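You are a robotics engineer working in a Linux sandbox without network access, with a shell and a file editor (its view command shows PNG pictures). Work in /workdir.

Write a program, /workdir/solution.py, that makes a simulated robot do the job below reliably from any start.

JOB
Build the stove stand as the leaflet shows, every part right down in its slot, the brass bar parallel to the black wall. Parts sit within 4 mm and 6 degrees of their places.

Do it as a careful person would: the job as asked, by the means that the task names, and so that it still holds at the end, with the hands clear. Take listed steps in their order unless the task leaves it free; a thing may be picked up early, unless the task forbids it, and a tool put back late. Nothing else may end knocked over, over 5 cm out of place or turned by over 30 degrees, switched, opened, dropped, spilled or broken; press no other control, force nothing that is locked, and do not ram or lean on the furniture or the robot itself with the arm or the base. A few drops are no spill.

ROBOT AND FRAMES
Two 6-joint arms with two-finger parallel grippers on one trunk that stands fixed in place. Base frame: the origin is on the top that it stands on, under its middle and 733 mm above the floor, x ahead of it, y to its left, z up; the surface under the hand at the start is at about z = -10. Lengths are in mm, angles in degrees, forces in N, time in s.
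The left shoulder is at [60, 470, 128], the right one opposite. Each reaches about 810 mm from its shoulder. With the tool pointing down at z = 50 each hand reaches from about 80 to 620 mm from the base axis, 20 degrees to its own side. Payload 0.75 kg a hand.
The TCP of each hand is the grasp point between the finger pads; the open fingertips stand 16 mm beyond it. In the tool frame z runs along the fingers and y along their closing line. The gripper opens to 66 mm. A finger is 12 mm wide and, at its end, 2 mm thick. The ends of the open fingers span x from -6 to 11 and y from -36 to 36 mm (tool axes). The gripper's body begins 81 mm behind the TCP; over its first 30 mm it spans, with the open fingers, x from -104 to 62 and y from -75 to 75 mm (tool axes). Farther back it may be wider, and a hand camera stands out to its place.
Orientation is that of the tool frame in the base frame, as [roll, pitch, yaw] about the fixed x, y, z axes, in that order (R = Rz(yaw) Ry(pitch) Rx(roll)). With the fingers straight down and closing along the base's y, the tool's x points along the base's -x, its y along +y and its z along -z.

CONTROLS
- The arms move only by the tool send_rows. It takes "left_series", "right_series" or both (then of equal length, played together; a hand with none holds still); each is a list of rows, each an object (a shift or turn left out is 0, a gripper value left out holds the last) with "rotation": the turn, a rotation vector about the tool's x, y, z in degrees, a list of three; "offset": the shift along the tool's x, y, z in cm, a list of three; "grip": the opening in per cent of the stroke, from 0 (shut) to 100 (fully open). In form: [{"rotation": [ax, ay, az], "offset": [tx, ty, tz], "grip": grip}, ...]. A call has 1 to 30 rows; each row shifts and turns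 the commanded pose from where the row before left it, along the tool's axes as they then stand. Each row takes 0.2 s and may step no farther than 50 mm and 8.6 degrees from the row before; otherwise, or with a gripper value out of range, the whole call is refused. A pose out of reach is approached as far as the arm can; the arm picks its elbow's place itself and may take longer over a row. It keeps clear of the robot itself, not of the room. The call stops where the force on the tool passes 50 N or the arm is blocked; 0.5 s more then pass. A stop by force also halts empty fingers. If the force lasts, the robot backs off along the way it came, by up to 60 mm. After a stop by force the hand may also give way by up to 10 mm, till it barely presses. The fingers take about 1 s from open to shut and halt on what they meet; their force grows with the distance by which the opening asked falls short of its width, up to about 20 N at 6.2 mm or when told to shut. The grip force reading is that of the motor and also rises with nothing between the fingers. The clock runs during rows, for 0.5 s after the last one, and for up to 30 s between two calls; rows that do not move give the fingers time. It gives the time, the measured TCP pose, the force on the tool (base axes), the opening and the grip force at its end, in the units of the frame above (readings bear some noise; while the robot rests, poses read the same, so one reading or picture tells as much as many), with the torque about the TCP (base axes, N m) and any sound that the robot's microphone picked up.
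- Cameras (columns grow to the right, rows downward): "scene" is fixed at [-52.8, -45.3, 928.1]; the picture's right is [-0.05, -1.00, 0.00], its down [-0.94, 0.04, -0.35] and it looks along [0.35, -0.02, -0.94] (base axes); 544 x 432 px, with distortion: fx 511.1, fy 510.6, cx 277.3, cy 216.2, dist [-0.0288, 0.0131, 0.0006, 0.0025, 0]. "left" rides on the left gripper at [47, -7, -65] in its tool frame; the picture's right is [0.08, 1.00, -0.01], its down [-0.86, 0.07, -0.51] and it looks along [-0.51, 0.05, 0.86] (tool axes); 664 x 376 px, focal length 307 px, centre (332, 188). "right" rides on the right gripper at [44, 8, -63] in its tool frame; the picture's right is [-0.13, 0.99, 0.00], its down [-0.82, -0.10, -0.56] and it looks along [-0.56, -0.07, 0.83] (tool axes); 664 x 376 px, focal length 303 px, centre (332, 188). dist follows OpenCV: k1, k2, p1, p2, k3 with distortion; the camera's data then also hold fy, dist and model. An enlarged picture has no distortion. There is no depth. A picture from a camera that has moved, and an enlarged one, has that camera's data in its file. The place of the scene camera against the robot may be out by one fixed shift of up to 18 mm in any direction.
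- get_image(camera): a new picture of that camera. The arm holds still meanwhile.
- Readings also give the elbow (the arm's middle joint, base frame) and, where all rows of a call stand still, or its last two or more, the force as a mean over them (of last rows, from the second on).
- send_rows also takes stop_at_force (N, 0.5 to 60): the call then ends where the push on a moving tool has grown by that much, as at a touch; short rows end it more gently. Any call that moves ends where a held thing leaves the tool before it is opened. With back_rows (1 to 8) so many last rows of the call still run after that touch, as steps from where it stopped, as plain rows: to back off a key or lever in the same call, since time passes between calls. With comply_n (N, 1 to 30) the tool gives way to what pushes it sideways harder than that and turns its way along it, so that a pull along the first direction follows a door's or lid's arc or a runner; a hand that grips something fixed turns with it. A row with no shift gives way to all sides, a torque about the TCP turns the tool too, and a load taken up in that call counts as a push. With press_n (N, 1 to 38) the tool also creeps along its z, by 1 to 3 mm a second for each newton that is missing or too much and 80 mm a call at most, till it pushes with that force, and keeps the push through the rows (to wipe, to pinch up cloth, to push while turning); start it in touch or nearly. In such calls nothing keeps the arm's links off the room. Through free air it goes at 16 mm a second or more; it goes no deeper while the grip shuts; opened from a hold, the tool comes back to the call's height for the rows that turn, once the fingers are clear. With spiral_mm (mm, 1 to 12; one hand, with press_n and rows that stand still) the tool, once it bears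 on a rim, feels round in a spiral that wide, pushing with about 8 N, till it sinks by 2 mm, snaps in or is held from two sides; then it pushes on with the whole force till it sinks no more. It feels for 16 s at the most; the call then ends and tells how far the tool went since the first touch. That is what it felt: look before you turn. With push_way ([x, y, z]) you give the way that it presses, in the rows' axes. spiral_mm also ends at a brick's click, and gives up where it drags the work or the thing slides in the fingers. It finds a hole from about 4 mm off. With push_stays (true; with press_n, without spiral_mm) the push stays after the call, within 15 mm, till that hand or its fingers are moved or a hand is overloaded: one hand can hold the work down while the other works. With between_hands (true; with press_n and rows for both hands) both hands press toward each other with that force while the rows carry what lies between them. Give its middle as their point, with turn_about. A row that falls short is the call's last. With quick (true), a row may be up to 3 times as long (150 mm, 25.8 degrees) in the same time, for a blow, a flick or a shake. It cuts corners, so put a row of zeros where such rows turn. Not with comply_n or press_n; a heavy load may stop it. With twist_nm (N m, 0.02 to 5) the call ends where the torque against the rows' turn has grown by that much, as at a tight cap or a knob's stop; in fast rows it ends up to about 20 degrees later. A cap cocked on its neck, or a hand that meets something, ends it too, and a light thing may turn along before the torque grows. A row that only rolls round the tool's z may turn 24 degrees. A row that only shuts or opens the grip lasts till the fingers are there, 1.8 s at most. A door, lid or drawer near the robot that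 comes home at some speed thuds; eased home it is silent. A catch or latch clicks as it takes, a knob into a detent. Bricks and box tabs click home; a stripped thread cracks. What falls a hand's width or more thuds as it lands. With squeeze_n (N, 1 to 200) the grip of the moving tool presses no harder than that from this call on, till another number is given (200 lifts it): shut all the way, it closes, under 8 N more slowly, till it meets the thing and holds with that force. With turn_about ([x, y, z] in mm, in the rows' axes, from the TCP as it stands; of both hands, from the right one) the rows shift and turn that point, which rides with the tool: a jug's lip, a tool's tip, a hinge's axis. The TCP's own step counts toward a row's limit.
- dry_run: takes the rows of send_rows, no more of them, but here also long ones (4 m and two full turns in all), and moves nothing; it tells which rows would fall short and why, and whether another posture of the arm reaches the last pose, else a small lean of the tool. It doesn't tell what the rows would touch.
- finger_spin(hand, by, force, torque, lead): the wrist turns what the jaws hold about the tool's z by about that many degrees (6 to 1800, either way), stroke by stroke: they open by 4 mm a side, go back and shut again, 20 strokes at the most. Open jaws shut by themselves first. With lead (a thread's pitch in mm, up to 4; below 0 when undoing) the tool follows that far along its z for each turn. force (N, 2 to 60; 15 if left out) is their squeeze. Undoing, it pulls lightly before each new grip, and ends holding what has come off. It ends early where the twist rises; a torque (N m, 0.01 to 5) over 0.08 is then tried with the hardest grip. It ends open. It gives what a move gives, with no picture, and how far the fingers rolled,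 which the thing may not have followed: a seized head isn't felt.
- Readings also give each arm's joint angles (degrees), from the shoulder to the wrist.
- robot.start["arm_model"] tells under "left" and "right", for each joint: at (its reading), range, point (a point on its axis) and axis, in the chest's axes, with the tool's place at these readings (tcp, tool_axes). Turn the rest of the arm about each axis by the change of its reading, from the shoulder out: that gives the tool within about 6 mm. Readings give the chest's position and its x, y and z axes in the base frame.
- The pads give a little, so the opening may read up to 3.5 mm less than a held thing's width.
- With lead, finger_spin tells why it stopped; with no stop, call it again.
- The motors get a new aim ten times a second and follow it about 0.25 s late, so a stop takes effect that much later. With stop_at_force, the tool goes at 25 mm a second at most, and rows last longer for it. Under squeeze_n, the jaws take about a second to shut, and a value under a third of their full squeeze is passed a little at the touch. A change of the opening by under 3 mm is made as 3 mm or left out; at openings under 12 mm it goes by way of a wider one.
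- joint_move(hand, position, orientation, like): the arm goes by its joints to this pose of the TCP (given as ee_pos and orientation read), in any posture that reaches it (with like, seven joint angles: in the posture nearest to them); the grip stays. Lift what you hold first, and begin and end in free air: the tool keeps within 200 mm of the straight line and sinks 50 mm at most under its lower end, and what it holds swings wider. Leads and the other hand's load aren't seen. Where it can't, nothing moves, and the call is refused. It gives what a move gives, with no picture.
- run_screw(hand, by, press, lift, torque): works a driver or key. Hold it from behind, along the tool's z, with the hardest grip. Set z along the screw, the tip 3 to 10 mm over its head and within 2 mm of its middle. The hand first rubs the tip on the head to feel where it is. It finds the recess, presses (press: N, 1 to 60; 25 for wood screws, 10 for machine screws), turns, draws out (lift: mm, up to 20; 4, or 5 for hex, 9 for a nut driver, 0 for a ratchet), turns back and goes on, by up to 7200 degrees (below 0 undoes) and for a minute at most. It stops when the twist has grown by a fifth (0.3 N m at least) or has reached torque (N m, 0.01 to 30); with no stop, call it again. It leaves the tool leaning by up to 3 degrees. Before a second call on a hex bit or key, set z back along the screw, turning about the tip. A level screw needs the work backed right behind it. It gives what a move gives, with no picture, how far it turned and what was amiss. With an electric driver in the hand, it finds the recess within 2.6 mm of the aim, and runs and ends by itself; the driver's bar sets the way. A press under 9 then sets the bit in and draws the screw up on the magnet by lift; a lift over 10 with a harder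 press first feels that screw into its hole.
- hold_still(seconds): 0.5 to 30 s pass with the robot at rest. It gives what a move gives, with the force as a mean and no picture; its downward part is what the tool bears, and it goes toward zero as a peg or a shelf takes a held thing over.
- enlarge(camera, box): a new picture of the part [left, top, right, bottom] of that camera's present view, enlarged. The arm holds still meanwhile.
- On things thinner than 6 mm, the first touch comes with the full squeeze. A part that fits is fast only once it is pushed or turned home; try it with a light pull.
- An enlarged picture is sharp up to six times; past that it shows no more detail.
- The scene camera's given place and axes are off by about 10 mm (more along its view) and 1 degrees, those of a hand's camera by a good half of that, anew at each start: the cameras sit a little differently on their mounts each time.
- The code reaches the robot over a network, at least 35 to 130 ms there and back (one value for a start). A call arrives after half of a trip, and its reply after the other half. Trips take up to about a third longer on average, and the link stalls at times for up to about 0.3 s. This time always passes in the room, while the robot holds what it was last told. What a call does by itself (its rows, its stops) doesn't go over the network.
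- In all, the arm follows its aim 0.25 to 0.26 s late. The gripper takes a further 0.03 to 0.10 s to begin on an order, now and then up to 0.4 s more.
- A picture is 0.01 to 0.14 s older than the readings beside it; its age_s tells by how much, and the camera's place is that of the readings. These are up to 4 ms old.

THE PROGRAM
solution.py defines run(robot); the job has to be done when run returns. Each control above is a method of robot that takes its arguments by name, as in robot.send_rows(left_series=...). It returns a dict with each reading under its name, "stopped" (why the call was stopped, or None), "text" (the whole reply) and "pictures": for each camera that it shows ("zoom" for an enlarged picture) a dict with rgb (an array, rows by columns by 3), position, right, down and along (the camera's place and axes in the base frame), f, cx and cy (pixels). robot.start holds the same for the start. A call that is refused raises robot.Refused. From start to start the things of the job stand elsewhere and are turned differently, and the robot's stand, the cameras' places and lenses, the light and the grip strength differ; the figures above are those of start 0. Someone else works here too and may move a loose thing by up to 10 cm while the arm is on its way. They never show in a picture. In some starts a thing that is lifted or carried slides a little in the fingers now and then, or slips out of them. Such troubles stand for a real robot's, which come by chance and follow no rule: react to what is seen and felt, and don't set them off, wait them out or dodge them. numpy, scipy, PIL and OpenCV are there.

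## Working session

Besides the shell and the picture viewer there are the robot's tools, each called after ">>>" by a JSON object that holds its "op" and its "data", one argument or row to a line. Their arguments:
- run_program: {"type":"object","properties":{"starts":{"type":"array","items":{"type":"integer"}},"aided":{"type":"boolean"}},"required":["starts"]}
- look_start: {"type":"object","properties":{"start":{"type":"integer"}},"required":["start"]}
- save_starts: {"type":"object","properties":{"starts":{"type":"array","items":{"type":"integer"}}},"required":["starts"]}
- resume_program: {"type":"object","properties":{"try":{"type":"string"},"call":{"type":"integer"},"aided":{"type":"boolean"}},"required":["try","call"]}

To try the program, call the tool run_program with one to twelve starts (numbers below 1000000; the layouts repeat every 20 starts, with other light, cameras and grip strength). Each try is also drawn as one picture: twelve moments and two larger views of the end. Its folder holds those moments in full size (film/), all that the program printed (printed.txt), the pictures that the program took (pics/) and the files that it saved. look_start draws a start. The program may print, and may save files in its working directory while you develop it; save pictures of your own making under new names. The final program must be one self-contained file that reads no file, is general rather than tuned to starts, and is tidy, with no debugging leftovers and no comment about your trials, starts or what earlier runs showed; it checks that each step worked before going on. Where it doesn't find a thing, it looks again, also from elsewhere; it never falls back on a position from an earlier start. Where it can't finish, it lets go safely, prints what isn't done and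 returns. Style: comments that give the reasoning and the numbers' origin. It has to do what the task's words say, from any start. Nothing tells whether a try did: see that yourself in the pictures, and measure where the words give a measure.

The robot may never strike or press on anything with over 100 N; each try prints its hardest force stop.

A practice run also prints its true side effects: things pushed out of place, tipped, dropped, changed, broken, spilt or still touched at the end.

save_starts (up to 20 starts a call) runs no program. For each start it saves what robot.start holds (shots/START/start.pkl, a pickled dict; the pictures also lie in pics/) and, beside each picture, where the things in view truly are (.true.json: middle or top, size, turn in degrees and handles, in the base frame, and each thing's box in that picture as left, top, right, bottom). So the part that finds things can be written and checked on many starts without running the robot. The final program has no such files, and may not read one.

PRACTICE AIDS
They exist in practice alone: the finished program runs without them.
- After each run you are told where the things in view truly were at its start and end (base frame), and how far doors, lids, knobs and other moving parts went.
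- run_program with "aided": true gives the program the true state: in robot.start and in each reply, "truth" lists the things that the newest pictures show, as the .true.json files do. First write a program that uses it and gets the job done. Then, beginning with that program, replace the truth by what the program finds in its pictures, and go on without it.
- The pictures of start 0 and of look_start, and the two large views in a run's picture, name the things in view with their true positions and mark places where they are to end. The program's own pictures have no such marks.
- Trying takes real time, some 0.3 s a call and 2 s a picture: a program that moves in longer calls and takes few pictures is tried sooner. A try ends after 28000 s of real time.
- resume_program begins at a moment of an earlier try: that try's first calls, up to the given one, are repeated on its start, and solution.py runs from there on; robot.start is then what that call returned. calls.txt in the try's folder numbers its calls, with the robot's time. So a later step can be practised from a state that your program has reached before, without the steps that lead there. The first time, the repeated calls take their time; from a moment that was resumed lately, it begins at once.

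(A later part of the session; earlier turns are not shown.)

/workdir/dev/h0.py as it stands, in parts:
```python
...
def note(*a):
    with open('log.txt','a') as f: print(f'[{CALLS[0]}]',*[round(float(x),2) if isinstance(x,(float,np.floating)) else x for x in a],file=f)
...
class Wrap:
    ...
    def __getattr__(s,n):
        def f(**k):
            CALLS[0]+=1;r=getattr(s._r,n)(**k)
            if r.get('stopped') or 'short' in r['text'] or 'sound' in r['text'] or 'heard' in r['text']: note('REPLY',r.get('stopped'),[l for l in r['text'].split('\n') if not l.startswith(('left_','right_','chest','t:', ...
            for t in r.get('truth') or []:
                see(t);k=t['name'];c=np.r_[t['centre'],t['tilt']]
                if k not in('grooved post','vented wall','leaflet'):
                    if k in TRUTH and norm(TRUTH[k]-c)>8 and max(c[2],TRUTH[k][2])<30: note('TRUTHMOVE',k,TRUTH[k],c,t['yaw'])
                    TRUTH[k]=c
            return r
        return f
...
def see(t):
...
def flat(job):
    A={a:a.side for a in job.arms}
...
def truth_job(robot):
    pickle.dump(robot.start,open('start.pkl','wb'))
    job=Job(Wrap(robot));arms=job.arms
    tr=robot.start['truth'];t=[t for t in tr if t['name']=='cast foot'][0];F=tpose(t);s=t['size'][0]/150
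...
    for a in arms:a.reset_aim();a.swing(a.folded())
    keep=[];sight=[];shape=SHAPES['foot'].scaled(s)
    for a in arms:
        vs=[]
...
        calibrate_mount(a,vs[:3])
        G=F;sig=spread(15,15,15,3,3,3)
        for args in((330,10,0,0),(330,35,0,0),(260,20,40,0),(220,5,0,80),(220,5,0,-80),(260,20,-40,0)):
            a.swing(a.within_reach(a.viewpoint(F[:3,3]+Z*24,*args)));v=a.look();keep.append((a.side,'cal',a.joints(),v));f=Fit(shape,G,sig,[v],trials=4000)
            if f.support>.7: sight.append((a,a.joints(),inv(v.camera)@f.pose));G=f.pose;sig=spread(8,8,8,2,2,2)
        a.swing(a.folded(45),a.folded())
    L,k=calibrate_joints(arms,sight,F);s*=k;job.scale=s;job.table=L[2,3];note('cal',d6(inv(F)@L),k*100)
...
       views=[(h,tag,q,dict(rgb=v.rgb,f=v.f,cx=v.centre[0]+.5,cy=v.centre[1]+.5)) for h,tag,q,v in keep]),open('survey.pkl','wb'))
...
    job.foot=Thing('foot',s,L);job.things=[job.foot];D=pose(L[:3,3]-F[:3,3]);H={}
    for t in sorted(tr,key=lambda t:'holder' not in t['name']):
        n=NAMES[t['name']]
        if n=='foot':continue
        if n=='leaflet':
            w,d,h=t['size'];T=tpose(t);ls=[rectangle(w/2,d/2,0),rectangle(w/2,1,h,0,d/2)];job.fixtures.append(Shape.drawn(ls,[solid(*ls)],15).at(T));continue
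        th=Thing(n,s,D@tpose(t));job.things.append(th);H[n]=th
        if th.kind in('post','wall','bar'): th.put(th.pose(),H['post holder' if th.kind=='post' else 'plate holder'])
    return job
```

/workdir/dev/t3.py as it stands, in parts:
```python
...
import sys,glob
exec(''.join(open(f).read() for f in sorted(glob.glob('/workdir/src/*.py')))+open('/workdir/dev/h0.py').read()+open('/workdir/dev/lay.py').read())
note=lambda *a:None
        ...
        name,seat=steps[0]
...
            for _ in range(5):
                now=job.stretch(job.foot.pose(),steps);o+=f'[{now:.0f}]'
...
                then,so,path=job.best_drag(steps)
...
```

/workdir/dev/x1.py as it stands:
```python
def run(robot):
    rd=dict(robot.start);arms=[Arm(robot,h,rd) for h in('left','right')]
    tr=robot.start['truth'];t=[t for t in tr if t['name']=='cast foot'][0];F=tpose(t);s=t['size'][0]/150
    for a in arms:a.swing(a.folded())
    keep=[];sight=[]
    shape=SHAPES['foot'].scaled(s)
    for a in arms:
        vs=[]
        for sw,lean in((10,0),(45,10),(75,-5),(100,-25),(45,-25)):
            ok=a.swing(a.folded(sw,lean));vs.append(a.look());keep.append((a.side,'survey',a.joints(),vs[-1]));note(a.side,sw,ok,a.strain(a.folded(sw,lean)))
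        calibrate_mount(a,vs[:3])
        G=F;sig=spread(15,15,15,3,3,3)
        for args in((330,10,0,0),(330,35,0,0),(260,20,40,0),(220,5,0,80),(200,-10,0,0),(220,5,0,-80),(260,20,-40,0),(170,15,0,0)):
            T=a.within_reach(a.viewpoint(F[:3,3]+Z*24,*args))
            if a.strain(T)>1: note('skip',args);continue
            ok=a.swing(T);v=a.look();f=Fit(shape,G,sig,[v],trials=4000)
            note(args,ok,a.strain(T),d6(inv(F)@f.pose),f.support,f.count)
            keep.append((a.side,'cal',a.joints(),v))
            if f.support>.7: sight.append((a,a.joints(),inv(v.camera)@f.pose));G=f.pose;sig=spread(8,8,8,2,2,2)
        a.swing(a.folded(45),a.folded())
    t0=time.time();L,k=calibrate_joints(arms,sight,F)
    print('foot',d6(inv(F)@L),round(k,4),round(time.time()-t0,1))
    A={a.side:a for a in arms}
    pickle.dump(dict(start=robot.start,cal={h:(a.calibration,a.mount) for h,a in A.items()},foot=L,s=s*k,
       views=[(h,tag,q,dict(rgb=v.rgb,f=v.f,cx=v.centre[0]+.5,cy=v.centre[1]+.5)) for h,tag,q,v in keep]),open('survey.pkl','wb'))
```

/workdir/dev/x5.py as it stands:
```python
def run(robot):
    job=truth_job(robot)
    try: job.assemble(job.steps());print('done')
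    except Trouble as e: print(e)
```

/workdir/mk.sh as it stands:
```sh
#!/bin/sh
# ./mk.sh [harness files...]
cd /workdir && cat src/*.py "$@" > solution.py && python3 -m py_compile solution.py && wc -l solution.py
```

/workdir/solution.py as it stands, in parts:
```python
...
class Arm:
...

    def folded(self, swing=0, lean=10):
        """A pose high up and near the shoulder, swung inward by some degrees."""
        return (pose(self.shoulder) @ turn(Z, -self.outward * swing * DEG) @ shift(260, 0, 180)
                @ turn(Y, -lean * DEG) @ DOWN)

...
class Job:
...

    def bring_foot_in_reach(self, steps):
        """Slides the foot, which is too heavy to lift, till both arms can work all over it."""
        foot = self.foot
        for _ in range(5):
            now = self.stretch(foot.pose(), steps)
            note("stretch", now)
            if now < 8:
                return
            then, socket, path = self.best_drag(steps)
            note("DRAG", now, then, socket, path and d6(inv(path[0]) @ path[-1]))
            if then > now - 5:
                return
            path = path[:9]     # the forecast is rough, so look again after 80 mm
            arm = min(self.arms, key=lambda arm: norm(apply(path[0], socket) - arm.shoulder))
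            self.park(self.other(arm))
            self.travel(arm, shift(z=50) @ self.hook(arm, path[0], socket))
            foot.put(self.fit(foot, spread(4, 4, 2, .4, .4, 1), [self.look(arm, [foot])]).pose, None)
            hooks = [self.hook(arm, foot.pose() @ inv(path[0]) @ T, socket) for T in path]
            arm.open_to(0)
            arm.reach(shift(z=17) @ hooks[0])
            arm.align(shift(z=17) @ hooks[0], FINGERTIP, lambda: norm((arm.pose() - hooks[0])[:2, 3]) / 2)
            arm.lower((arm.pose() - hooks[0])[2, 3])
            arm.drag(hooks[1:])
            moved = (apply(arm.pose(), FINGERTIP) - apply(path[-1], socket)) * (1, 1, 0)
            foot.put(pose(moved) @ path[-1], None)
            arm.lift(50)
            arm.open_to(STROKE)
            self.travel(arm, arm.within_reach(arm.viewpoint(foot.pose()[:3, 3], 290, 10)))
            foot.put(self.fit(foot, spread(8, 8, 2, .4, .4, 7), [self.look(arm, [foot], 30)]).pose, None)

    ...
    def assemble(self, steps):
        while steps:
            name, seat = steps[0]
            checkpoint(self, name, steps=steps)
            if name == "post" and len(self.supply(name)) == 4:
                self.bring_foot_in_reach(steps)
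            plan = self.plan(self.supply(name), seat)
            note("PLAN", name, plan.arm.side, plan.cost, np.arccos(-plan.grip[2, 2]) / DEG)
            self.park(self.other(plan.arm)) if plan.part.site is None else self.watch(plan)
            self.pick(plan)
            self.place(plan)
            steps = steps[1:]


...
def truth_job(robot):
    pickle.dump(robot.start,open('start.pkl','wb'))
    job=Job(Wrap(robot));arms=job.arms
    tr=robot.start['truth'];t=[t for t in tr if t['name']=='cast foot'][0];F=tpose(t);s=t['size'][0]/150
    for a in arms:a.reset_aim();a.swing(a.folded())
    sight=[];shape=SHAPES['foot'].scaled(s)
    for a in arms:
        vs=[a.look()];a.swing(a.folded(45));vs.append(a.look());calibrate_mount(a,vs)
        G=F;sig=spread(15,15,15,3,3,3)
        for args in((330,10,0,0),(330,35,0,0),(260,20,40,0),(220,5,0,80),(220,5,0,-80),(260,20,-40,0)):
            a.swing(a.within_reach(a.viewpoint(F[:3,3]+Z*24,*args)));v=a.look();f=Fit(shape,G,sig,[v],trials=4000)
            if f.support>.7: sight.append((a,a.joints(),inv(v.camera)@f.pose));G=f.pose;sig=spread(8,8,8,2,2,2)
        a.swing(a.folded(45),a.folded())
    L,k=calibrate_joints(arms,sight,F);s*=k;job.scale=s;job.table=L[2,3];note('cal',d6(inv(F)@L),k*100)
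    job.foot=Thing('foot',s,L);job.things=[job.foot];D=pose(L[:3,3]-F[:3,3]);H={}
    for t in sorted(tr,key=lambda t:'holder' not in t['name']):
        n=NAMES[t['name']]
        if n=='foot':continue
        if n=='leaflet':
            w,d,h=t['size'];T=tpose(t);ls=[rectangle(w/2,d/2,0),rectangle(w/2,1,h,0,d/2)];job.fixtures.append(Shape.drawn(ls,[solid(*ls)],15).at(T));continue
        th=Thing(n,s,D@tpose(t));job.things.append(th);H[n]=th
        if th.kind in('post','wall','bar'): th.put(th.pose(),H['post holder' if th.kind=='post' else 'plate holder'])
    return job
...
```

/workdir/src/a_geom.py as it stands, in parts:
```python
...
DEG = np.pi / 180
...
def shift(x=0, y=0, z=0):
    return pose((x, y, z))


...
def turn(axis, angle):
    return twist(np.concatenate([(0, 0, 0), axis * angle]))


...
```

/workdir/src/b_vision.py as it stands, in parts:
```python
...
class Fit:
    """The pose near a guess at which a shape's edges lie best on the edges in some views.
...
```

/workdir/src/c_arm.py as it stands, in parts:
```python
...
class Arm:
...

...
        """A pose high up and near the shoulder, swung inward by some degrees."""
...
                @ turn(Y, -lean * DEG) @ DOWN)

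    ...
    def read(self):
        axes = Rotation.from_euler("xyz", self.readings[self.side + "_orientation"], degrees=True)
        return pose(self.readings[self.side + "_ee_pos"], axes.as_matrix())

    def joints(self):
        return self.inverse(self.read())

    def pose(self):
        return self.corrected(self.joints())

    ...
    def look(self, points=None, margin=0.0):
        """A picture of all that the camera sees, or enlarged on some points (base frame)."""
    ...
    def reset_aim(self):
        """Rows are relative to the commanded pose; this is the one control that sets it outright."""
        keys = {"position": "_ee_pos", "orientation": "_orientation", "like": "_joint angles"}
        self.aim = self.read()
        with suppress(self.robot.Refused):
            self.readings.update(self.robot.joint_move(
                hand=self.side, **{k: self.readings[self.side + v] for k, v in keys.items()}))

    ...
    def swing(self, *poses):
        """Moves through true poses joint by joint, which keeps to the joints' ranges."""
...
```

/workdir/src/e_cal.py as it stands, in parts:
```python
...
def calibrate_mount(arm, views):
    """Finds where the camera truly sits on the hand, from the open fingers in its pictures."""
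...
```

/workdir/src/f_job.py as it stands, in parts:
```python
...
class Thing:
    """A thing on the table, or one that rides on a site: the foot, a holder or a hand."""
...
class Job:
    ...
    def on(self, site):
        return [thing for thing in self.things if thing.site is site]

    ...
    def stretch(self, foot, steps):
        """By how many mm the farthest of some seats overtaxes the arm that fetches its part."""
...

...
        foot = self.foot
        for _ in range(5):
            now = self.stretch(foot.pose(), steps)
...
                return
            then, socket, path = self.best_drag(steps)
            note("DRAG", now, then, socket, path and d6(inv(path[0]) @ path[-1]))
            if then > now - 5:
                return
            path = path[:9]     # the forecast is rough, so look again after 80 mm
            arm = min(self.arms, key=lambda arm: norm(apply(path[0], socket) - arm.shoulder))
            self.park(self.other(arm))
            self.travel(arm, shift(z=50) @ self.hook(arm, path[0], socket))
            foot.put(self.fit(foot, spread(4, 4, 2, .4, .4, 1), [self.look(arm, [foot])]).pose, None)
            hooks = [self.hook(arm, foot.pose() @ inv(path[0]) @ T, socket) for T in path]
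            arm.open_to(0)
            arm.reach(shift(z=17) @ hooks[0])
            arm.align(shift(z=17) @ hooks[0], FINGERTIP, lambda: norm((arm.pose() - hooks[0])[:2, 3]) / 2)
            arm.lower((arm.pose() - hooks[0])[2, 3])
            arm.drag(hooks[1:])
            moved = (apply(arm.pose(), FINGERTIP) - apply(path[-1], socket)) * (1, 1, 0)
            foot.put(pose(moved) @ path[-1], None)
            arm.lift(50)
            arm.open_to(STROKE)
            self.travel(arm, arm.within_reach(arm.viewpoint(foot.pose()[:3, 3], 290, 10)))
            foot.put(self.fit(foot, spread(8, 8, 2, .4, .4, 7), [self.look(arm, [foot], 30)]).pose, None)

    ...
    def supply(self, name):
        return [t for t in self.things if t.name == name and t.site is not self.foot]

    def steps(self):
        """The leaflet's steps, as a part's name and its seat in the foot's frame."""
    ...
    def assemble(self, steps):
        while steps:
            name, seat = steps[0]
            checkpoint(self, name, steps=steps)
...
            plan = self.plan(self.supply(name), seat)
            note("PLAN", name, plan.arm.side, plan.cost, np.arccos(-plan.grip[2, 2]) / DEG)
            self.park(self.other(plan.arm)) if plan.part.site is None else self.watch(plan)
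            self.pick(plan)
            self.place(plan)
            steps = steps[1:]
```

```bash
cd /workdir && python3 - <<'EOF'
import re
p='src/c_arm.py';s=open(p).read()
s=s.replace('''    def folded(self, swing=0, lean=10):
        """A pose high up and near the shoulder, swung inward by some degrees."""
        return (pose(self.shoulder) @ turn(Z, -self.outward * swing * DEG) @ shift(260, 0, 180)
''','''    def folded(self, swing=0, lean=10, radius=260):
        """A pose high up and near the shoulder, swung inward by some degrees."""
        return (pose(self.shoulder) @ turn(Z, -self.outward * swing * DEG) @ shift(radius, 0, 180)
''')
open(p,'w').write(s)
p='src/f_job.py';s=open(p).read()
s=s.replace('''    def bring_foot_in_reach(self, steps):
        """Slides the foot, which is too heavy to lift, till both arms can work all over it."""
        foot = self.foot
        for _ in range(5):
            now = self.stretch(foot.pose(), steps)
            note("stretch", now)
            if now < 8:
                return
''','''    def bring_foot_in_reach(self, steps, due):
        """Slides the foot, which is too heavy to lift, till the steps that are due can be done."""
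        foot = self.foot
        for _ in range(5):
            now = self.stretch(foot.pose(), steps)
            note("stretch", now, self.stretch(foot.pose(), due))
            if self.stretch(foot.pose(), due) < 8:
                return
''')
s=s.replace('''            if name == "post" and len(self.supply(name)) == 4:
                self.bring_foot_in_reach(steps)
''','''            if not any(part.kind == "post" for part in self.on(self.foot)):
                self.bring_foot_in_reach(steps, steps if name == "post" else steps[:1])
''')
open(p,'w').write(s)
p='dev/t3.py';s=open(p).read()
s=s.replace("if len(steps)==10:","if len(steps)>=10:").replace("if now<8:break","if job.stretch(job.foot.pose(),steps if name=='post' else steps[:1])<8:break")
open(p,'w').write(s)
p='dev/h0.py';s=open(p).read()
s=s.replace('''        vs=[a.look()];a.swing(a.folded(45));vs.append(a.look());calibrate_mount(a,vs)
''','''        vs=[]
        for args in((0,10,260),(35,10,260),(70,0,220),(105,0,180),(60,0,180),(25,0,180),(20,10,400),(50,10,420)):
            a.swing(a.folded(*args));vs.append(a.look());keep.append((a.side,'survey',a.joints(),vs[-1]))
        calibrate_mount(a,vs[:3])
''').replace("sight=[];shape","keep=[];sight=[];shape").replace("v=a.look();f=Fit(shape,G","v=a.look();keep.append((a.side,'cal',a.joints(),v));f=Fit(shape,G")
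s=s.replace('''    job.foot=Thing('foot',s,L);job.things''','''    pickle.dump(dict(start=robot.start,cal={a.side:(a.calibration,a.mount) for a in arms},foot=L,s=s,truth=list(SEEN.values()),
       views=[(h,tag,q,dict(rgb=v.rgb,f=v.f,cx=v.centre[0]+.5,cy=v.centre[1]+.5)) for h,tag,q,v in keep]),open('survey.pkl','wb'))
    tr=list(SEEN.values());note('things',len(tr))
    job.foot=Thing('foot',s,L);job.things''')
s=s.replace('''                k=t['name'];c=np.r_''','''                see(t);k=t['name'];c=np.r_''')
s=s.replace("TRUTH={}\n","""TRUTH={};SEEN={}
def see(t):
    many=t['name'] in('grooved post','vented wall')
    for k,u in SEEN.items():
        if u['name']==t['name'] and(not many or norm(np.subtract(u['centre'],t['centre']))<15): SEEN[k]=t;return
    SEEN[len(SEEN)]=t
""")
s=s.replace("    for a in arms:a.reset_aim()","    for t in tr:see(t)\n    for a in arms:a.reset_aim()")
open(p,'w').write(s)
EOF
python3 dev/t3.py 11 16 7 1 13 && ./mk.sh dev/h0.py dev/x5.py
```

```text
11: [118][57][374. -51.] l16/0.4[57][374. -51.] l16/0.6[57][-0][305. -26.] l-24/1.2 l-16/0.7 l-16/0.6 l-16/0.7 r16/0.7 r-0/0.0 r-0/0.1 r-8/0.2 r-0/0.0 r-0/0.1 2s
16: [59][360. -19.] l-0/0.1[59][360. -19.] l8/0.3[59][33][330. -11.] l32/1.7 l16/0.5 l8/0.2 l-0/0.0 r-32/4.2 r16/0.6 r8/0.3 r-0/0.2 r8/0.3 r8/0.2 1s
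7: [-13][193. -54.] l-0/0.0[-13][193. -54.] l-0/0.1[-13][193. -54.] l-16/0.9 l-16/0.8 l16/0.5 l24/1.8 r-0/0.1 r-0/0.0 r-0/0.0 r-0/0.0 r-0/0.0 r-0/0.1 0s
1: [141][105][362. -73.] r8/0.3[105][362. -73.] r-0/0.0[105][46][-5][242. -22.] l16/0.9 l-0/0.0 l-8/0.4 l-0/0.0 r16/0.5 r-0/0.0 r-0/0.1 r8/0.2 r-0/0.0 r-0/0.1 2s
13: [92][408. -60.] r-0/0.0[92][408. -60.] l24/1.0[92][18][-16][305. -14.] l16/0.6 l-16/0.6 l-0/0.0 l-0/0.0 r16/0.4 r8/0.4 r-0/0.0 r-0/0.0 r-0/0.0 r-0/0.1 2s
1307 solution.py
```

>>> {"op": "run_program", "data": {
  "starts": [41,42,44,47,51,52,54,55,56,57],
  "aided": true
}}

```text
start 41: the program ran to its end; ended at 191 s after 113 calls; force stops 0; side effects: ss dish is still touched; picture: runs/019_start41/film.png
truly, at the start (base frame, mm): cast foot middle [421.0, -88.0, 5.0], turned -92.0 degrees; priming dish middle [223.0, 110.0, 0.0], turned 136.0 degrees; purple burner middle [201.0, 9.0, 12.0], turned 35.0 degrees; grooved post middle [403.0, 249.0, 51.0], turned 97.0 degrees; grooved post middle [410.0, 192.0, 51.0], turned -80.0 degrees; grooved post middle [417.0, 135.0, 51.0], turned -80.0 degrees; grooved post middle [423.0, 78.0, 51.0], turned 97.0 degrees; vented wall middle [257.0, -464.0, 38.0], turned 163.0 degrees; vented wall middle [270.0, -423.0, 38.0], turned 163.0 degrees; vented wall middle [283.0, -381.0, 38.0], turned 163.0 degrees; port wall middle [295.0, -342.0, 38.0], turned 163.0 degrees; brass cross bar middle [321.0, -257.0, 18.0], turned 163.0 degrees; steel cross bar middle [309.0, -298.0, 18.0], turned -17.0 degrees; post holder middle [413.0, 163.0, 4.0], turned -83.0 degrees; plate holder middle [289.0, -360.0, 3.0], turned -107.0 degrees; leaflet middle [693.0, 9.0, 134.0], turned -104.0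 degrees
truly, at the end (base frame, mm): cast foot middle [378.0, -78.0, 5.0], turned -112.0 degrees; priming dish middle [222.0, 102.0, 19.0], turned 131.0 degrees; purple burner middle [201.0, 9.0, 12.0], turned 35.0 degrees; grooved post middle [403.0, 249.0, 51.0], turned 97.0 degrees; grooved post middle [410.0, 192.0, 51.0], turned -80.0 degrees; grooved post middle [417.0, 135.0, 51.0], turned -80.0 degrees; grooved post middle [423.0, 78.0, 51.0], turned 97.0 degrees; vented wall middle [257.0, -464.0, 38.0], turned 163.0 degrees; vented wall middle [270.0, -423.0, 38.0], turned 163.0 degrees; vented wall middle [283.0, -381.0, 38.0], turned 163.0 degrees; port wall middle [295.0, -342.0, 38.0], turned 163.0 degrees; brass cross bar middle [321.0, -257.0, 18.0], turned 163.0 degrees; steel cross bar middle [309.0, -298.0, 18.0], turned -17.0 degrees; post holder middle [413.0, 163.0, 4.0], turned -83.0 degrees; leaflet middle [693.0, 9.0, 134.0], turned -104.0 degrees; plate holder middle [289.0, -360.0, 3.0], turned -107.0 degrees
the left arm was stopped on its way

start 42: the program ran to its end; ended at 639 s after 369 calls; force stops 0; side effects: none; picture: runs/019_start42/film.png
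truly, at the start (base frame, mm): cast foot middle [270.0, 16.0, 8.0], turned 4.0 degrees; priming dish middle [509.0, 213.0, 4.0], turned -127.0 degrees; purple burner middle [225.0, 238.0, 15.0], turned 58.0 degrees; grooved post middle [392.0, 328.0, 50.0], turned -11.0 degrees; grooved post middle [376.0, 280.0, 50.0], turned 72.0 degrees; grooved post middle [360.0, 231.0, 50.0], turned 72.0 degrees; grooved post middle [345.0, 182.0, 50.0], turned 72.0 degrees; vented wall middle [266.0, -334.0, 38.0], turned -167.0 degrees; vented wall middle [258.0, -297.0, 38.0], turned -167.0 degrees; vented wall middle [249.0, -259.0, 38.0], turned -167.0 degrees; port wall middle [241.0, -223.0, 38.0], turned -167.0 degrees; brass cross bar middle [223.0, -145.0, 20.0], turned -167.0 degrees; steel cross bar middle [231.0, -183.0, 20.0], turned -167.0 degrees; post holder middle [368.0, 255.0, 7.0], turned -108.0 degrees; plate holder middle [245.0, -240.0, 6.0], turned -77.0 degrees; leaflet middle [575.0, -70.0, 128.0], turned -103.0 degrees
truly, at the end (base frame, mm): cast foot middle [266.0, -10.0, 8.0], turned 5.0 degrees; priming dish middle [267.0, -9.0, 23.0], turned -173.0 degrees; purple burner middle [267.0, -10.0, 35.0], turned 65.0 degrees; grooved post middle [324.0, -59.0, 49.0], turned 95.0 degrees; grooved post middle [217.0, -68.0, 49.0], turned 5.0 degrees; grooved post middle [315.0, 47.0, 49.0], turned 6.0 degrees; grooved post middle [208.0, 38.0, 49.0], turned 5.0 degrees; vented wall middle [262.0, 42.0, 57.0], turned 5.0 degrees; vented wall middle [320.0, -5.0, 57.0], turned 95.0 degrees; vented wall middle [270.0, -63.0, 57.0], turned -175.0 degrees; port wall middle [213.0, -14.0, 57.0], turned -85.0 degrees; brass cross bar middle [266.0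, -10.0, 91.0], turned -85.0 degrees; steel cross bar middle [267.0, -9.0, 91.0], turned -175.0 degrees; post holder middle [365.0, 256.0, 7.0], turned -107.0 degrees; plate holder middle [245.0, -242.0, 6.0], turned -77.0 degrees; leaflet middle [575.0, -70.0, 128.0], turned -103.0 degrees
done

start 44: the program ran to its end; ended at 643 s after 365 calls; force stops 0; side effects: none; picture: runs/019_start44/film.png
truly, at the start (base frame, mm): cast foot middle [233.0, 3.0, 3.0], turned -176.0 degrees; priming dish middle [430.0, 11.0, -1.0], turned -2.0 degrees; purple burner middle [227.0, 182.0, 8.0], turned -29.0 degrees; grooved post middle [328.0, 344.0, 41.0], turned 101.0 degrees; grooved post middle [337.0, 298.0, 41.0], turned 101.0 degrees; grooved post middle [346.0, 252.0, 41.0], turned -169.0 degrees; grooved post middle [354.0, 206.0, 41.0], turned 101.0 degrees; vented wall middle [246.0, -305.0, 30.0], turned 148.0 degrees; vented wall middle [264.0, -274.0, 30.0], turned 148.0 degrees; vented wall middle [283.0, -244.0, 30.0], turned -31.0 degrees; port wall middle [301.0, -215.0, 30.0], turned 148.0 degrees; brass cross bar middle [340.0, -153.0, 13.0], turned 148.0 degrees; steel cross bar middle [321.0, -183.0, 13.0], turned 148.0 degrees; plate holder middle [293.0, -229.0, 1.0], turned -122.0 degrees; post holder middle [341.0, 275.0, 2.0], turned -79.0 degrees; leaflet middle [579.0, -78.0, 124.0], turned -100.0 degrees
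truly, at the end (base frame, mm): cast foot middle [233.0, 3.0, 3.0], turned -176.0 degrees; priming dish middle [233.0, 2.0, 16.0], turned 92.0 degrees; purple burner middle [233.0, 1.0, 27.0], turned -26.0 degrees; grooved post middle [188.0, -49.0, 40.0], turned 4.0 degrees; grooved post middle [182.0, 48.0, 40.0], turned 4.0 degrees; grooved post middle [279.0, 55.0, 40.0], turned -176.0 degrees; grooved post middle [285.0, -43.0, 40.0], turned 93.0 degrees; vented wall middle [231.0, 51.0, 47.0], turned 4.0 degrees; vented wall middle [282.0, 6.0, 47.0], turned -86.0 degrees; vented wall middle [237.0, -46.0, 47.0], turned 4.0 degrees; port wall middle [185.0, 0.0, 47.0], turned -86.0 degrees; brass cross bar middle [234.0, 3.0, 79.0], turned -87.0 degrees; steel cross bar middle [234.0, 2.0, 79.0], turned -176.0 degrees; post holder middle [339.0, 277.0, 2.0], turned -80.0 degrees; plate holder middle [293.0, -229.0, 1.0], turned -122.0 degrees; leaflet middle [579.0, -78.0, 124.0], turned -100.0 degrees
done

start 47: the program ran to its end; ended at 724 s after 406 calls; force stops 1, the hardest at 67 N; side effects: none; picture: runs/019_start47/film.png
truly, at the start (base frame, mm): cast foot middle [193.0, -54.0, 11.0], turned -167.0 degrees; priming dish middle [317.0, 187.0, 6.0], turned -123.0 degrees; purple burner middle [576.0, 395.0, 17.0], turned -70.0 degrees; grooved post middle [452.0, 181.0, 54.0], turned 104.0 degrees; grooved post middle [470.0, 130.0, 54.0], turned 110.0 degrees; grooved post middle [489.0, 80.0, 54.0], turned -63.0 degrees; grooved post middle [508.0, 29.0, 54.0], turned 110.0 degrees; vented wall middle [425.0, -332.0, 42.0], turned 5.0 degrees; vented wall middle [421.0, -291.0, 42.0], turned -174.0 degrees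; vented wall middle [417.0, -250.0, 42.0], turned -174.0 degrees; port wall middle [413.0, -209.0, 42.0], turned -174.0 degrees; brass cross bar middle [405.0, -128.0, 22.0], turned -174.0 degrees; steel cross bar middle [409.0, -168.0, 22.0], turned 6.0 degrees; plate holder middle [415.0, -230.0, 8.0], turned -84.0 degrees
truly, at the end (base frame, mm): cast foot middle [193.0, -54.0, 11.0], turned -167.0 degrees; priming dish middle [193.0, -55.0, 26.0], turned -169.0 degrees; purple burner middle [194.0, -55.0, 39.0], turned -136.0 degrees; grooved post middle [260.0, -96.0, 53.0], turned 103.0 degrees; grooved post middle [151.0, -122.0, 53.0], turned 103.0 degrees; grooved post middle [234.0, 14.0, 53.0], turned -166.0 degrees; grooved post middle [159.0, 82.0, 7.0], turned 115.0 degrees; vented wall middle [91.0, 143.0, -1.0], turned -71.0 degrees; vented wall middle [248.0, -40.0, 61.0], turned -77.0 degrees; vented wall middle [206.0, -108.0, 61.0], turned -167.0 degrees; port wall middle [59.0, -92.0, -1.0], turned -80.0 degrees; brass cross bar middle [202.0, 35.0, 25.0], turned -69.0 degrees; steel cross bar middle [59.0, -68.0, 14.0], turned 5.0 degrees; post holder middle [475.0, 108.0, 10.0], turned -69.0 degrees; plate holder middle [416.0, -225.0, 8.0], turned -84.0 degrees; leaflet middle [673.0, -62.0, 131.0], turned -100.0 degrees
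done

start 51: the program ran to its end; ended at 435 s after 241 calls; force stops 0; side effects: ss post0 is still touched; picture: runs/019_start51/film.png
truly, at the start (base frame, mm): cast foot middle [439.0, -70.0, 3.0], turned -114.0 degrees; priming dish middle [205.0, 181.0, -1.0], turned -153.0 degrees; purple burner middle [465.0, 371.0, 9.0], turned 177.0 degrees; grooved post middle [569.0, 194.0, 44.0], turned 152.0 degrees; grooved post middle [543.0, 151.0, 44.0], turned -31.0 degrees; grooved post middle [517.0, 108.0, 44.0], turned 59.0 degrees; grooved post middle [491.0, 66.0, 44.0], turned -28.0 degrees; vented wall middle [399.0, -416.0, 32.0], turned -175.0 degrees; vented wall middle [395.0, -378.0, 32.0], turned -176.0 degrees; vented wall middle [392.0, -340.0, 32.0], turned -175.0 degrees; port wall middle [389.0, -304.0, 32.0], turned -175.0 degrees; brass cross bar middle [383.0, -226.0, 14.0], turned -175.0 degrees; steel cross bar middle [386.0, -264.0, 14.0], turned -175.0 degrees; plate holder middle [391.0, -321.0, 1.0], turned -85.0 degrees; post holder middle [530.0, 130.0, 2.0], turned -121.0 degrees; leaflet middle [725.0, -10.0, 118.0], turned -94.0 degrees
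truly, at the end (base frame, mm): cast foot middle [269.0, -37.0, 3.0], turned -124.0 degrees; priming dish middle [270.0, -36.0, 17.0], turned -2.0 degrees; purple burner middle [270.0, -37.0, 29.0], turned -35.0 degrees; grooved post middle [262.0, -106.0, 62.0], turned 120.0 degrees; grooved post middle [541.0, 153.0, 44.0], turned -30.0 degrees; grooved post middle [516.0, 109.0, 44.0], turned 60.0 degrees; grooved post middle [491.0, 66.0, 44.0], turned -27.0 degrees; vented wall middle [399.0, -416.0, 32.0], turned -175.0 degrees; vented wall middle [395.0, -378.0, 32.0], turned -176.0 degrees; vented wall middle [392.0, -340.0, 32.0], turned -175.0 degrees; port wall middle [389.0, -304.0, 32.0], turned -175.0 degrees; brass cross bar middle [383.0, -226.0, 14.0], turned -175.0 degrees; steel cross bar middle [386.0, -264.0, 14.0], turned -175.0 degrees; plate holder middle [391.0, -321.0, 1.0], turned -85.0 degrees; post holder middle [528.0, 131.0, 2.0], turned -120.0 degrees
the post doesn't go in

start 52: the program ran to its end; ended at 659 s after 376 calls; force stops 0; side effects: none; picture: runs/019_start52/film.png
truly, at the start (base frame, mm): cast foot middle [240.0, 3.0, 4.0], turned 105.0 degrees; priming dish middle [-50.0, 280.0, 1.0], turned 109.0 degrees; purple burner middle [107.0, -4.0, 10.0], turned -16.0 degrees; grooved post middle [226.0, 343.0, 42.0], turned 93.0 degrees; grooved post middle [229.0, 297.0, 42.0], turned 93.0 degrees; grooved post middle [231.0, 250.0, 42.0], turned -81.0 degrees; grooved post middle [234.0, 204.0, 42.0], turned 93.0 degrees; vented wall middle [374.0, -293.0, 31.0], turned -152.0 degrees; vented wall middle [357.0, -262.0, 31.0], turned -152.0 degrees; vented wall middle [340.0, -231.0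, 31.0], turned -152.0 degrees; port wall middle [324.0, -201.0, 31.0], turned -152.0 degrees; brass cross bar middle [290.0, -137.0, 15.0], turned -152.0 degrees; steel cross bar middle [307.0, -169.0, 15.0], turned -152.0 degrees; leaflet middle [474.0, 98.0, 125.0], turned -75.0 degrees; plate holder middle [332.0, -215.0, 3.0], turned -62.0 degrees; post holder middle [230.0, 274.0, 3.0], turned -87.0 degrees
truly, at the end (base frame, mm): cast foot middle [240.0, 3.0, 4.0], turned 105.0 degrees; priming dish middle [240.0, 2.0, 17.0], turned 162.0 degrees; purple burner middle [240.0, 3.0, 29.0], turned 16.0 degrees; grooved post middle [237.0, 430.0, 2.0], turned -115.0 degrees; grooved post middle [274.0, 63.0, 41.0], turned 105.0 degrees; grooved post middle [299.0, -31.0, 41.0], turned -75.0 degrees; grooved post middle [205.0, -56.0, 41.0], turned 105.0 degrees; vented wall middle [222.0, 50.0, 48.0], turned 17.0 degrees; vented wall middle [286.0, 16.0, 48.0], turned 105.0 degrees; vented wall middle [253.0, -44.0, 48.0], turned -165.0 degrees; port wall middle [193.0, -9.0, 48.0], turned -75.0 degrees; brass cross bar middle [237.0, 4.0, 80.0], turned -72.0 degrees; steel cross bar middle [237.0, 4.0, 80.0], turned -165.0 degrees; leaflet middle [474.0, 98.0, 125.0], turned -75.0 degrees; plate holder middle [333.0, -222.0, 3.0], turned -61.0 degrees; post holder middle [229.0, 273.0, 3.0], turned -87.0 degrees
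done

start 54: the program ran to its end; ended at 720 s after 426 calls; force stops 0; side effects: none; picture: runs/019_start54/film.png
truly, at the start (base frame, mm): cast foot middle [216.0, -110.0, 8.0], turned 34.0 degrees; priming dish middle [372.0, -136.0, 4.0], turned 53.0 degrees; purple burner middle [444.0, -51.0, 14.0], turned -9.0 degrees; grooved post middle [283.0, 196.0, 49.0], turned -12.0 degrees; grooved post middle [271.0, 147.0, 49.0], turned 77.0 degrees; grooved post middle [260.0, 98.0, 49.0], turned 75.0 degrees; grooved post middle [248.0, 49.0, 49.0], turned 74.0 degrees; vented wall middle [235.0, -540.0, 37.0], turned 169.0 degrees; vented wall middle [242.0, -502.0, 37.0], turned 169.0 degrees; vented wall middle [249.0, -465.0, 37.0], turned 169.0 degrees; port wall middle [256.0, -427.0, 37.0], turned 169.0 degrees; brass cross bar middle [271.0, -352.0, 19.0], turned 169.0 degrees; steel cross bar middle [263.0, -390.0, 19.0], turned 169.0 degrees; plate holder middle [253.0, -446.0, 6.0], turned -101.0 degrees; post holder middle [266.0, 123.0, 7.0], turned -103.0 degrees
truly, at the end (base frame, mm): cast foot middle [156.0, -53.0, 8.0], turned 71.0 degrees; priming dish middle [370.0, -197.0, 4.0], turned 54.0 degrees; purple burner middle [160.0, -52.0, 32.0], turned 37.0 degrees; grooved post middle [222.0, -21.0, 48.0], turned -109.0 degrees; grooved post middle [89.0, -85.0, 48.0], turned -19.0 degrees; grooved post middle [124.0, 14.0, 48.0], turned 71.0 degrees; grooved post middle [188.0, -120.0, 48.0], turned 71.0 degrees; vented wall middle [107.0, -35.0, 55.0], turned -109.0 degrees; vented wall middle [206.0, -69.0, 55.0], turned -109.0 degrees; vented wall middle [172.0, -3.0, 55.0], turned 161.0 degrees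; port wall middle [137.0, -102.0, 55.0], turned -19.0 degrees; brass cross bar middle [154.0, -51.0, 89.0], turned -19.0 degrees; steel cross bar middle [155.0, -51.0, 89.0], turned -109.0 degrees; post holder middle [264.0, 122.0, 7.0], turned -104.0 degrees; plate holder middle [253.0, -444.0, 6.0], turned -101.0 degrees
done

start 55: the program ran to its end; ended at 726 s after 416 calls; force stops 0; side effects: none; picture: runs/019_start55/film.png
truly, at the start (base frame, mm): cast foot middle [270.0, 73.0, 12.0], turned 98.0 degrees; priming dish middle [503.0, -15.0, 8.0], turned -6.0 degrees; purple burner middle [205.0, 347.0, 18.0], turned -174.0 degrees; grooved post middle [476.0, 346.0, 52.0], turned -172.0 degrees; grooved post middle [485.0, 297.0, 52.0], turned 100.0 degrees; grooved post middle [493.0, 249.0, 52.0], turned 100.0 degrees; grooved post middle [502.0, 200.0, 52.0], turned 100.0 degrees; vented wall middle [548.0, -392.0, 40.0], turned -151.0 degrees; vented wall middle [530.0, -359.0, 40.0], turned -151.0 degrees; vented wall middle [512.0, -327.0, 40.0], turned -151.0 degrees; port wall middle [494.0, -294.0, 40.0], turned -151.0 degrees; brass cross bar middle [457.0, -228.0, 23.0], turned -151.0 degrees; steel cross bar middle [475.0, -261.0, 23.0], turned -151.0 degrees; post holder middle [489.0, 273.0, 11.0], turned -80.0 degrees; plate holder middle [503.0, -310.0, 10.0], turned -61.0 degrees; leaflet middle [706.0, 85.0, 129.0], turned -101.0 degrees
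truly, at the end (base frame, mm): cast foot middle [256.0, 17.0, 12.0], turned 113.0 degrees; priming dish middle [256.0, 17.0, 26.0], turned 1.0 degrees; purple burner middle [256.0, 18.0, 37.0], turned -157.0 degrees; grooved post middle [324.0, -11.0, 51.0], turned 113.0 degrees; grooved post middle [229.0, -51.0, 51.0], turned 23.0 degrees; grooved post middle [283.0, 84.0, 51.0], turned 23.0 degrees; grooved post middle [189.0, 43.0, 51.0], turned 23.0 degrees; vented wall middle [277.0, -31.0, 58.0], turned -157.0 degrees; vented wall middle [303.0, 37.0, 58.0], turned 113.0 degrees; vented wall middle [236.0, 63.0, 58.0], turned 23.0 degrees; port wall middle [210.0, -3.0, 58.0], turned -67.0 degrees; brass cross bar middle [256.0, 18.0, 92.0], turned -66.0 degrees; steel cross bar middle [257.0, 17.0, 92.0], turned -156.0 degrees; post holder middle [486.0, 274.0, 11.0], turned -79.0 degrees; leaflet middle [706.0, 85.0, 129.0], turned -101.0 degrees; plate holder middle [503.0, -310.0, 10.0], turned -61.0 degrees
done

start 56: the program ran to its end; ended at 674 s after 384 calls; force stops 0; side effects: the hand isn't clear of ss wall3; picture: runs/019_start56/film.png
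truly, at the start (base frame, mm): cast foot middle [360.0, -19.0, 11.0], turned 80.0 degrees; priming dish middle [365.0, 410.0, 6.0], turned -5.0 degrees; purple burner middle [198.0, 299.0, 17.0], turned -39.0 degrees; grooved post middle [418.0, 293.0, 56.0], turned 82.0 degrees; grooved post middle [409.0, 237.0, 56.0], turned -99.0 degrees; grooved post middle [400.0, 182.0, 56.0], turned -4.0 degrees; grooved post middle [391.0, 126.0, 56.0], turned -15.0 degrees; vented wall middle [197.0, -359.0, 43.0], turned 152.0 degrees; vented wall middle [217.0, -321.0, 43.0], turned 152.0 degrees; vented wall middle [237.0, -283.0, 43.0], turned 152.0 degrees; port wall middle [257.0, -245.0, 43.0], turned 152.0 degrees; brass cross bar middle [297.0, -169.0, 23.0], turned 152.0 degrees; steel cross bar middle [277.0, -207.0, 23.0], turned 152.0 degrees; post holder middle [405.0, 210.0, 10.0], turned -99.0 degrees; plate holder middle [247.0, -264.0, 8.0], turned -118.0 degrees; leaflet middle [687.0, -159.0, 135.0], turned -101.0 degrees
truly, at the end (base frame, mm): cast foot middle [330.0, -17.0, 11.0], turned 87.0 degrees; priming dish middle [307.0, 448.0, 6.0], turned -5.0 degrees; purple burner middle [331.0, -18.0, 38.0], turned 147.0 degrees; grooved post middle [386.0, -78.0, 55.0], turned 177.0 degrees; grooved post middle [268.0, -73.0, 55.0], turned -3.0 degrees; grooved post middle [274.0, 44.0, 55.0], turned -93.0 degrees; grooved post middle [391.0, 39.0, 55.0], turned 178.0 degrees; vented wall middle [331.0, 41.0, 64.0], turned -2.0 degrees; vented wall middle [389.0, -19.0, 64.0], turned 87.0 degrees; vented wall middle [326.0, -76.0, 64.0], turned 177.0 degrees; port wall middle [271.0, -15.0, 64.0], turned -92.0 degrees; brass cross bar middle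 [296.0, -169.0, 23.0], turned 152.0 degrees; steel cross bar middle [276.0, -207.0, 23.0], turned 152.0 degrees; plate holder middle [247.0, -264.0, 8.0], turned -118.0 degrees; post holder middle [403.0, 211.0, 10.0], turned -100.0 degrees; leaflet middle [687.0, -159.0, 135.0], turned -101.0 degrees
the left arm was stopped on its way

start 57: the program ran to its end; ended at 740 s after 416 calls; force stops 0; side effects: none; picture: runs/019_start57/film.png
truly, at the start (base frame, mm): cast foot middle [370.0, 126.0, 6.0], turned -167.0 degrees; priming dish middle [231.0, 152.0, 2.0], turned 112.0 degrees; purple burner middle [183.0, 319.0, 12.0], turned 11.0 degrees; grooved post middle [273.0, 416.0, 45.0], turned 93.0 degrees; grooved post middle [280.0, 368.0, 45.0], turned 104.0 degrees; grooved post middle [286.0, 320.0, 45.0], turned 98.0 degrees; grooved post middle [293.0, 272.0, 45.0], turned 98.0 degrees; vented wall middle [323.0, -254.0, 34.0], turned -168.0 degrees; vented wall middle [315.0, -217.0, 34.0], turned -168.0 degrees; vented wall middle [307.0, -181.0, 34.0], turned -168.0 degrees; port wall middle [300.0, -147.0, 34.0], turned -168.0 degrees; brass cross bar middle [284.0, -73.0, 16.0], turned -168.0 degrees; steel cross bar middle [292.0, -109.0, 16.0], turned -168.0 degrees; post holder middle [283.0, 344.0, 5.0], turned -82.0 degrees; plate holder middle [303.0, -163.0, 4.0], turned -78.0 degrees; leaflet middle [606.0, 26.0, 135.0], turned -78.0 degrees
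truly, at the end (base frame, mm): cast foot middle [204.0, 27.0, 6.0], turned -163.0 degrees; priming dish middle [216.0, 245.0, 2.0], turned 112.0 degrees; purple burner middle [207.0, 27.0, 29.0], turned 108.0 degrees; grooved post middle [267.0, -7.0, 44.0], turned 17.0 degrees; grooved post middle [170.0, -37.0, 44.0], turned 17.0 degrees; grooved post middle [141.0, 60.0, 44.0], turned 16.0 degrees; grooved post middle [238.0, 90.0, 44.0], turned 107.0 degrees; vented wall middle [189.0, 74.0, 51.0], turned 17.0 degrees; vented wall middle [253.0, 42.0, 51.0], turned 107.0 degrees; vented wall middle [219.0, -22.0, 51.0], turned -163.0 degrees; port wall middle [155.0, 12.0, 51.0], turned -73.0 degrees; brass cross bar middle [204.0, 28.0, 84.0], turned -73.0 degrees; steel cross bar middle [204.0, 27.0, 84.0], turned -163.0 degrees; post holder middle [281.0, 344.0, 5.0], turned -82.0 degrees; plate holder middle [304.0, -170.0, 4.0], turned -78.0 degrees; leaflet middle [606.0, 26.0, 135.0], turned -78.0 degrees
done
```

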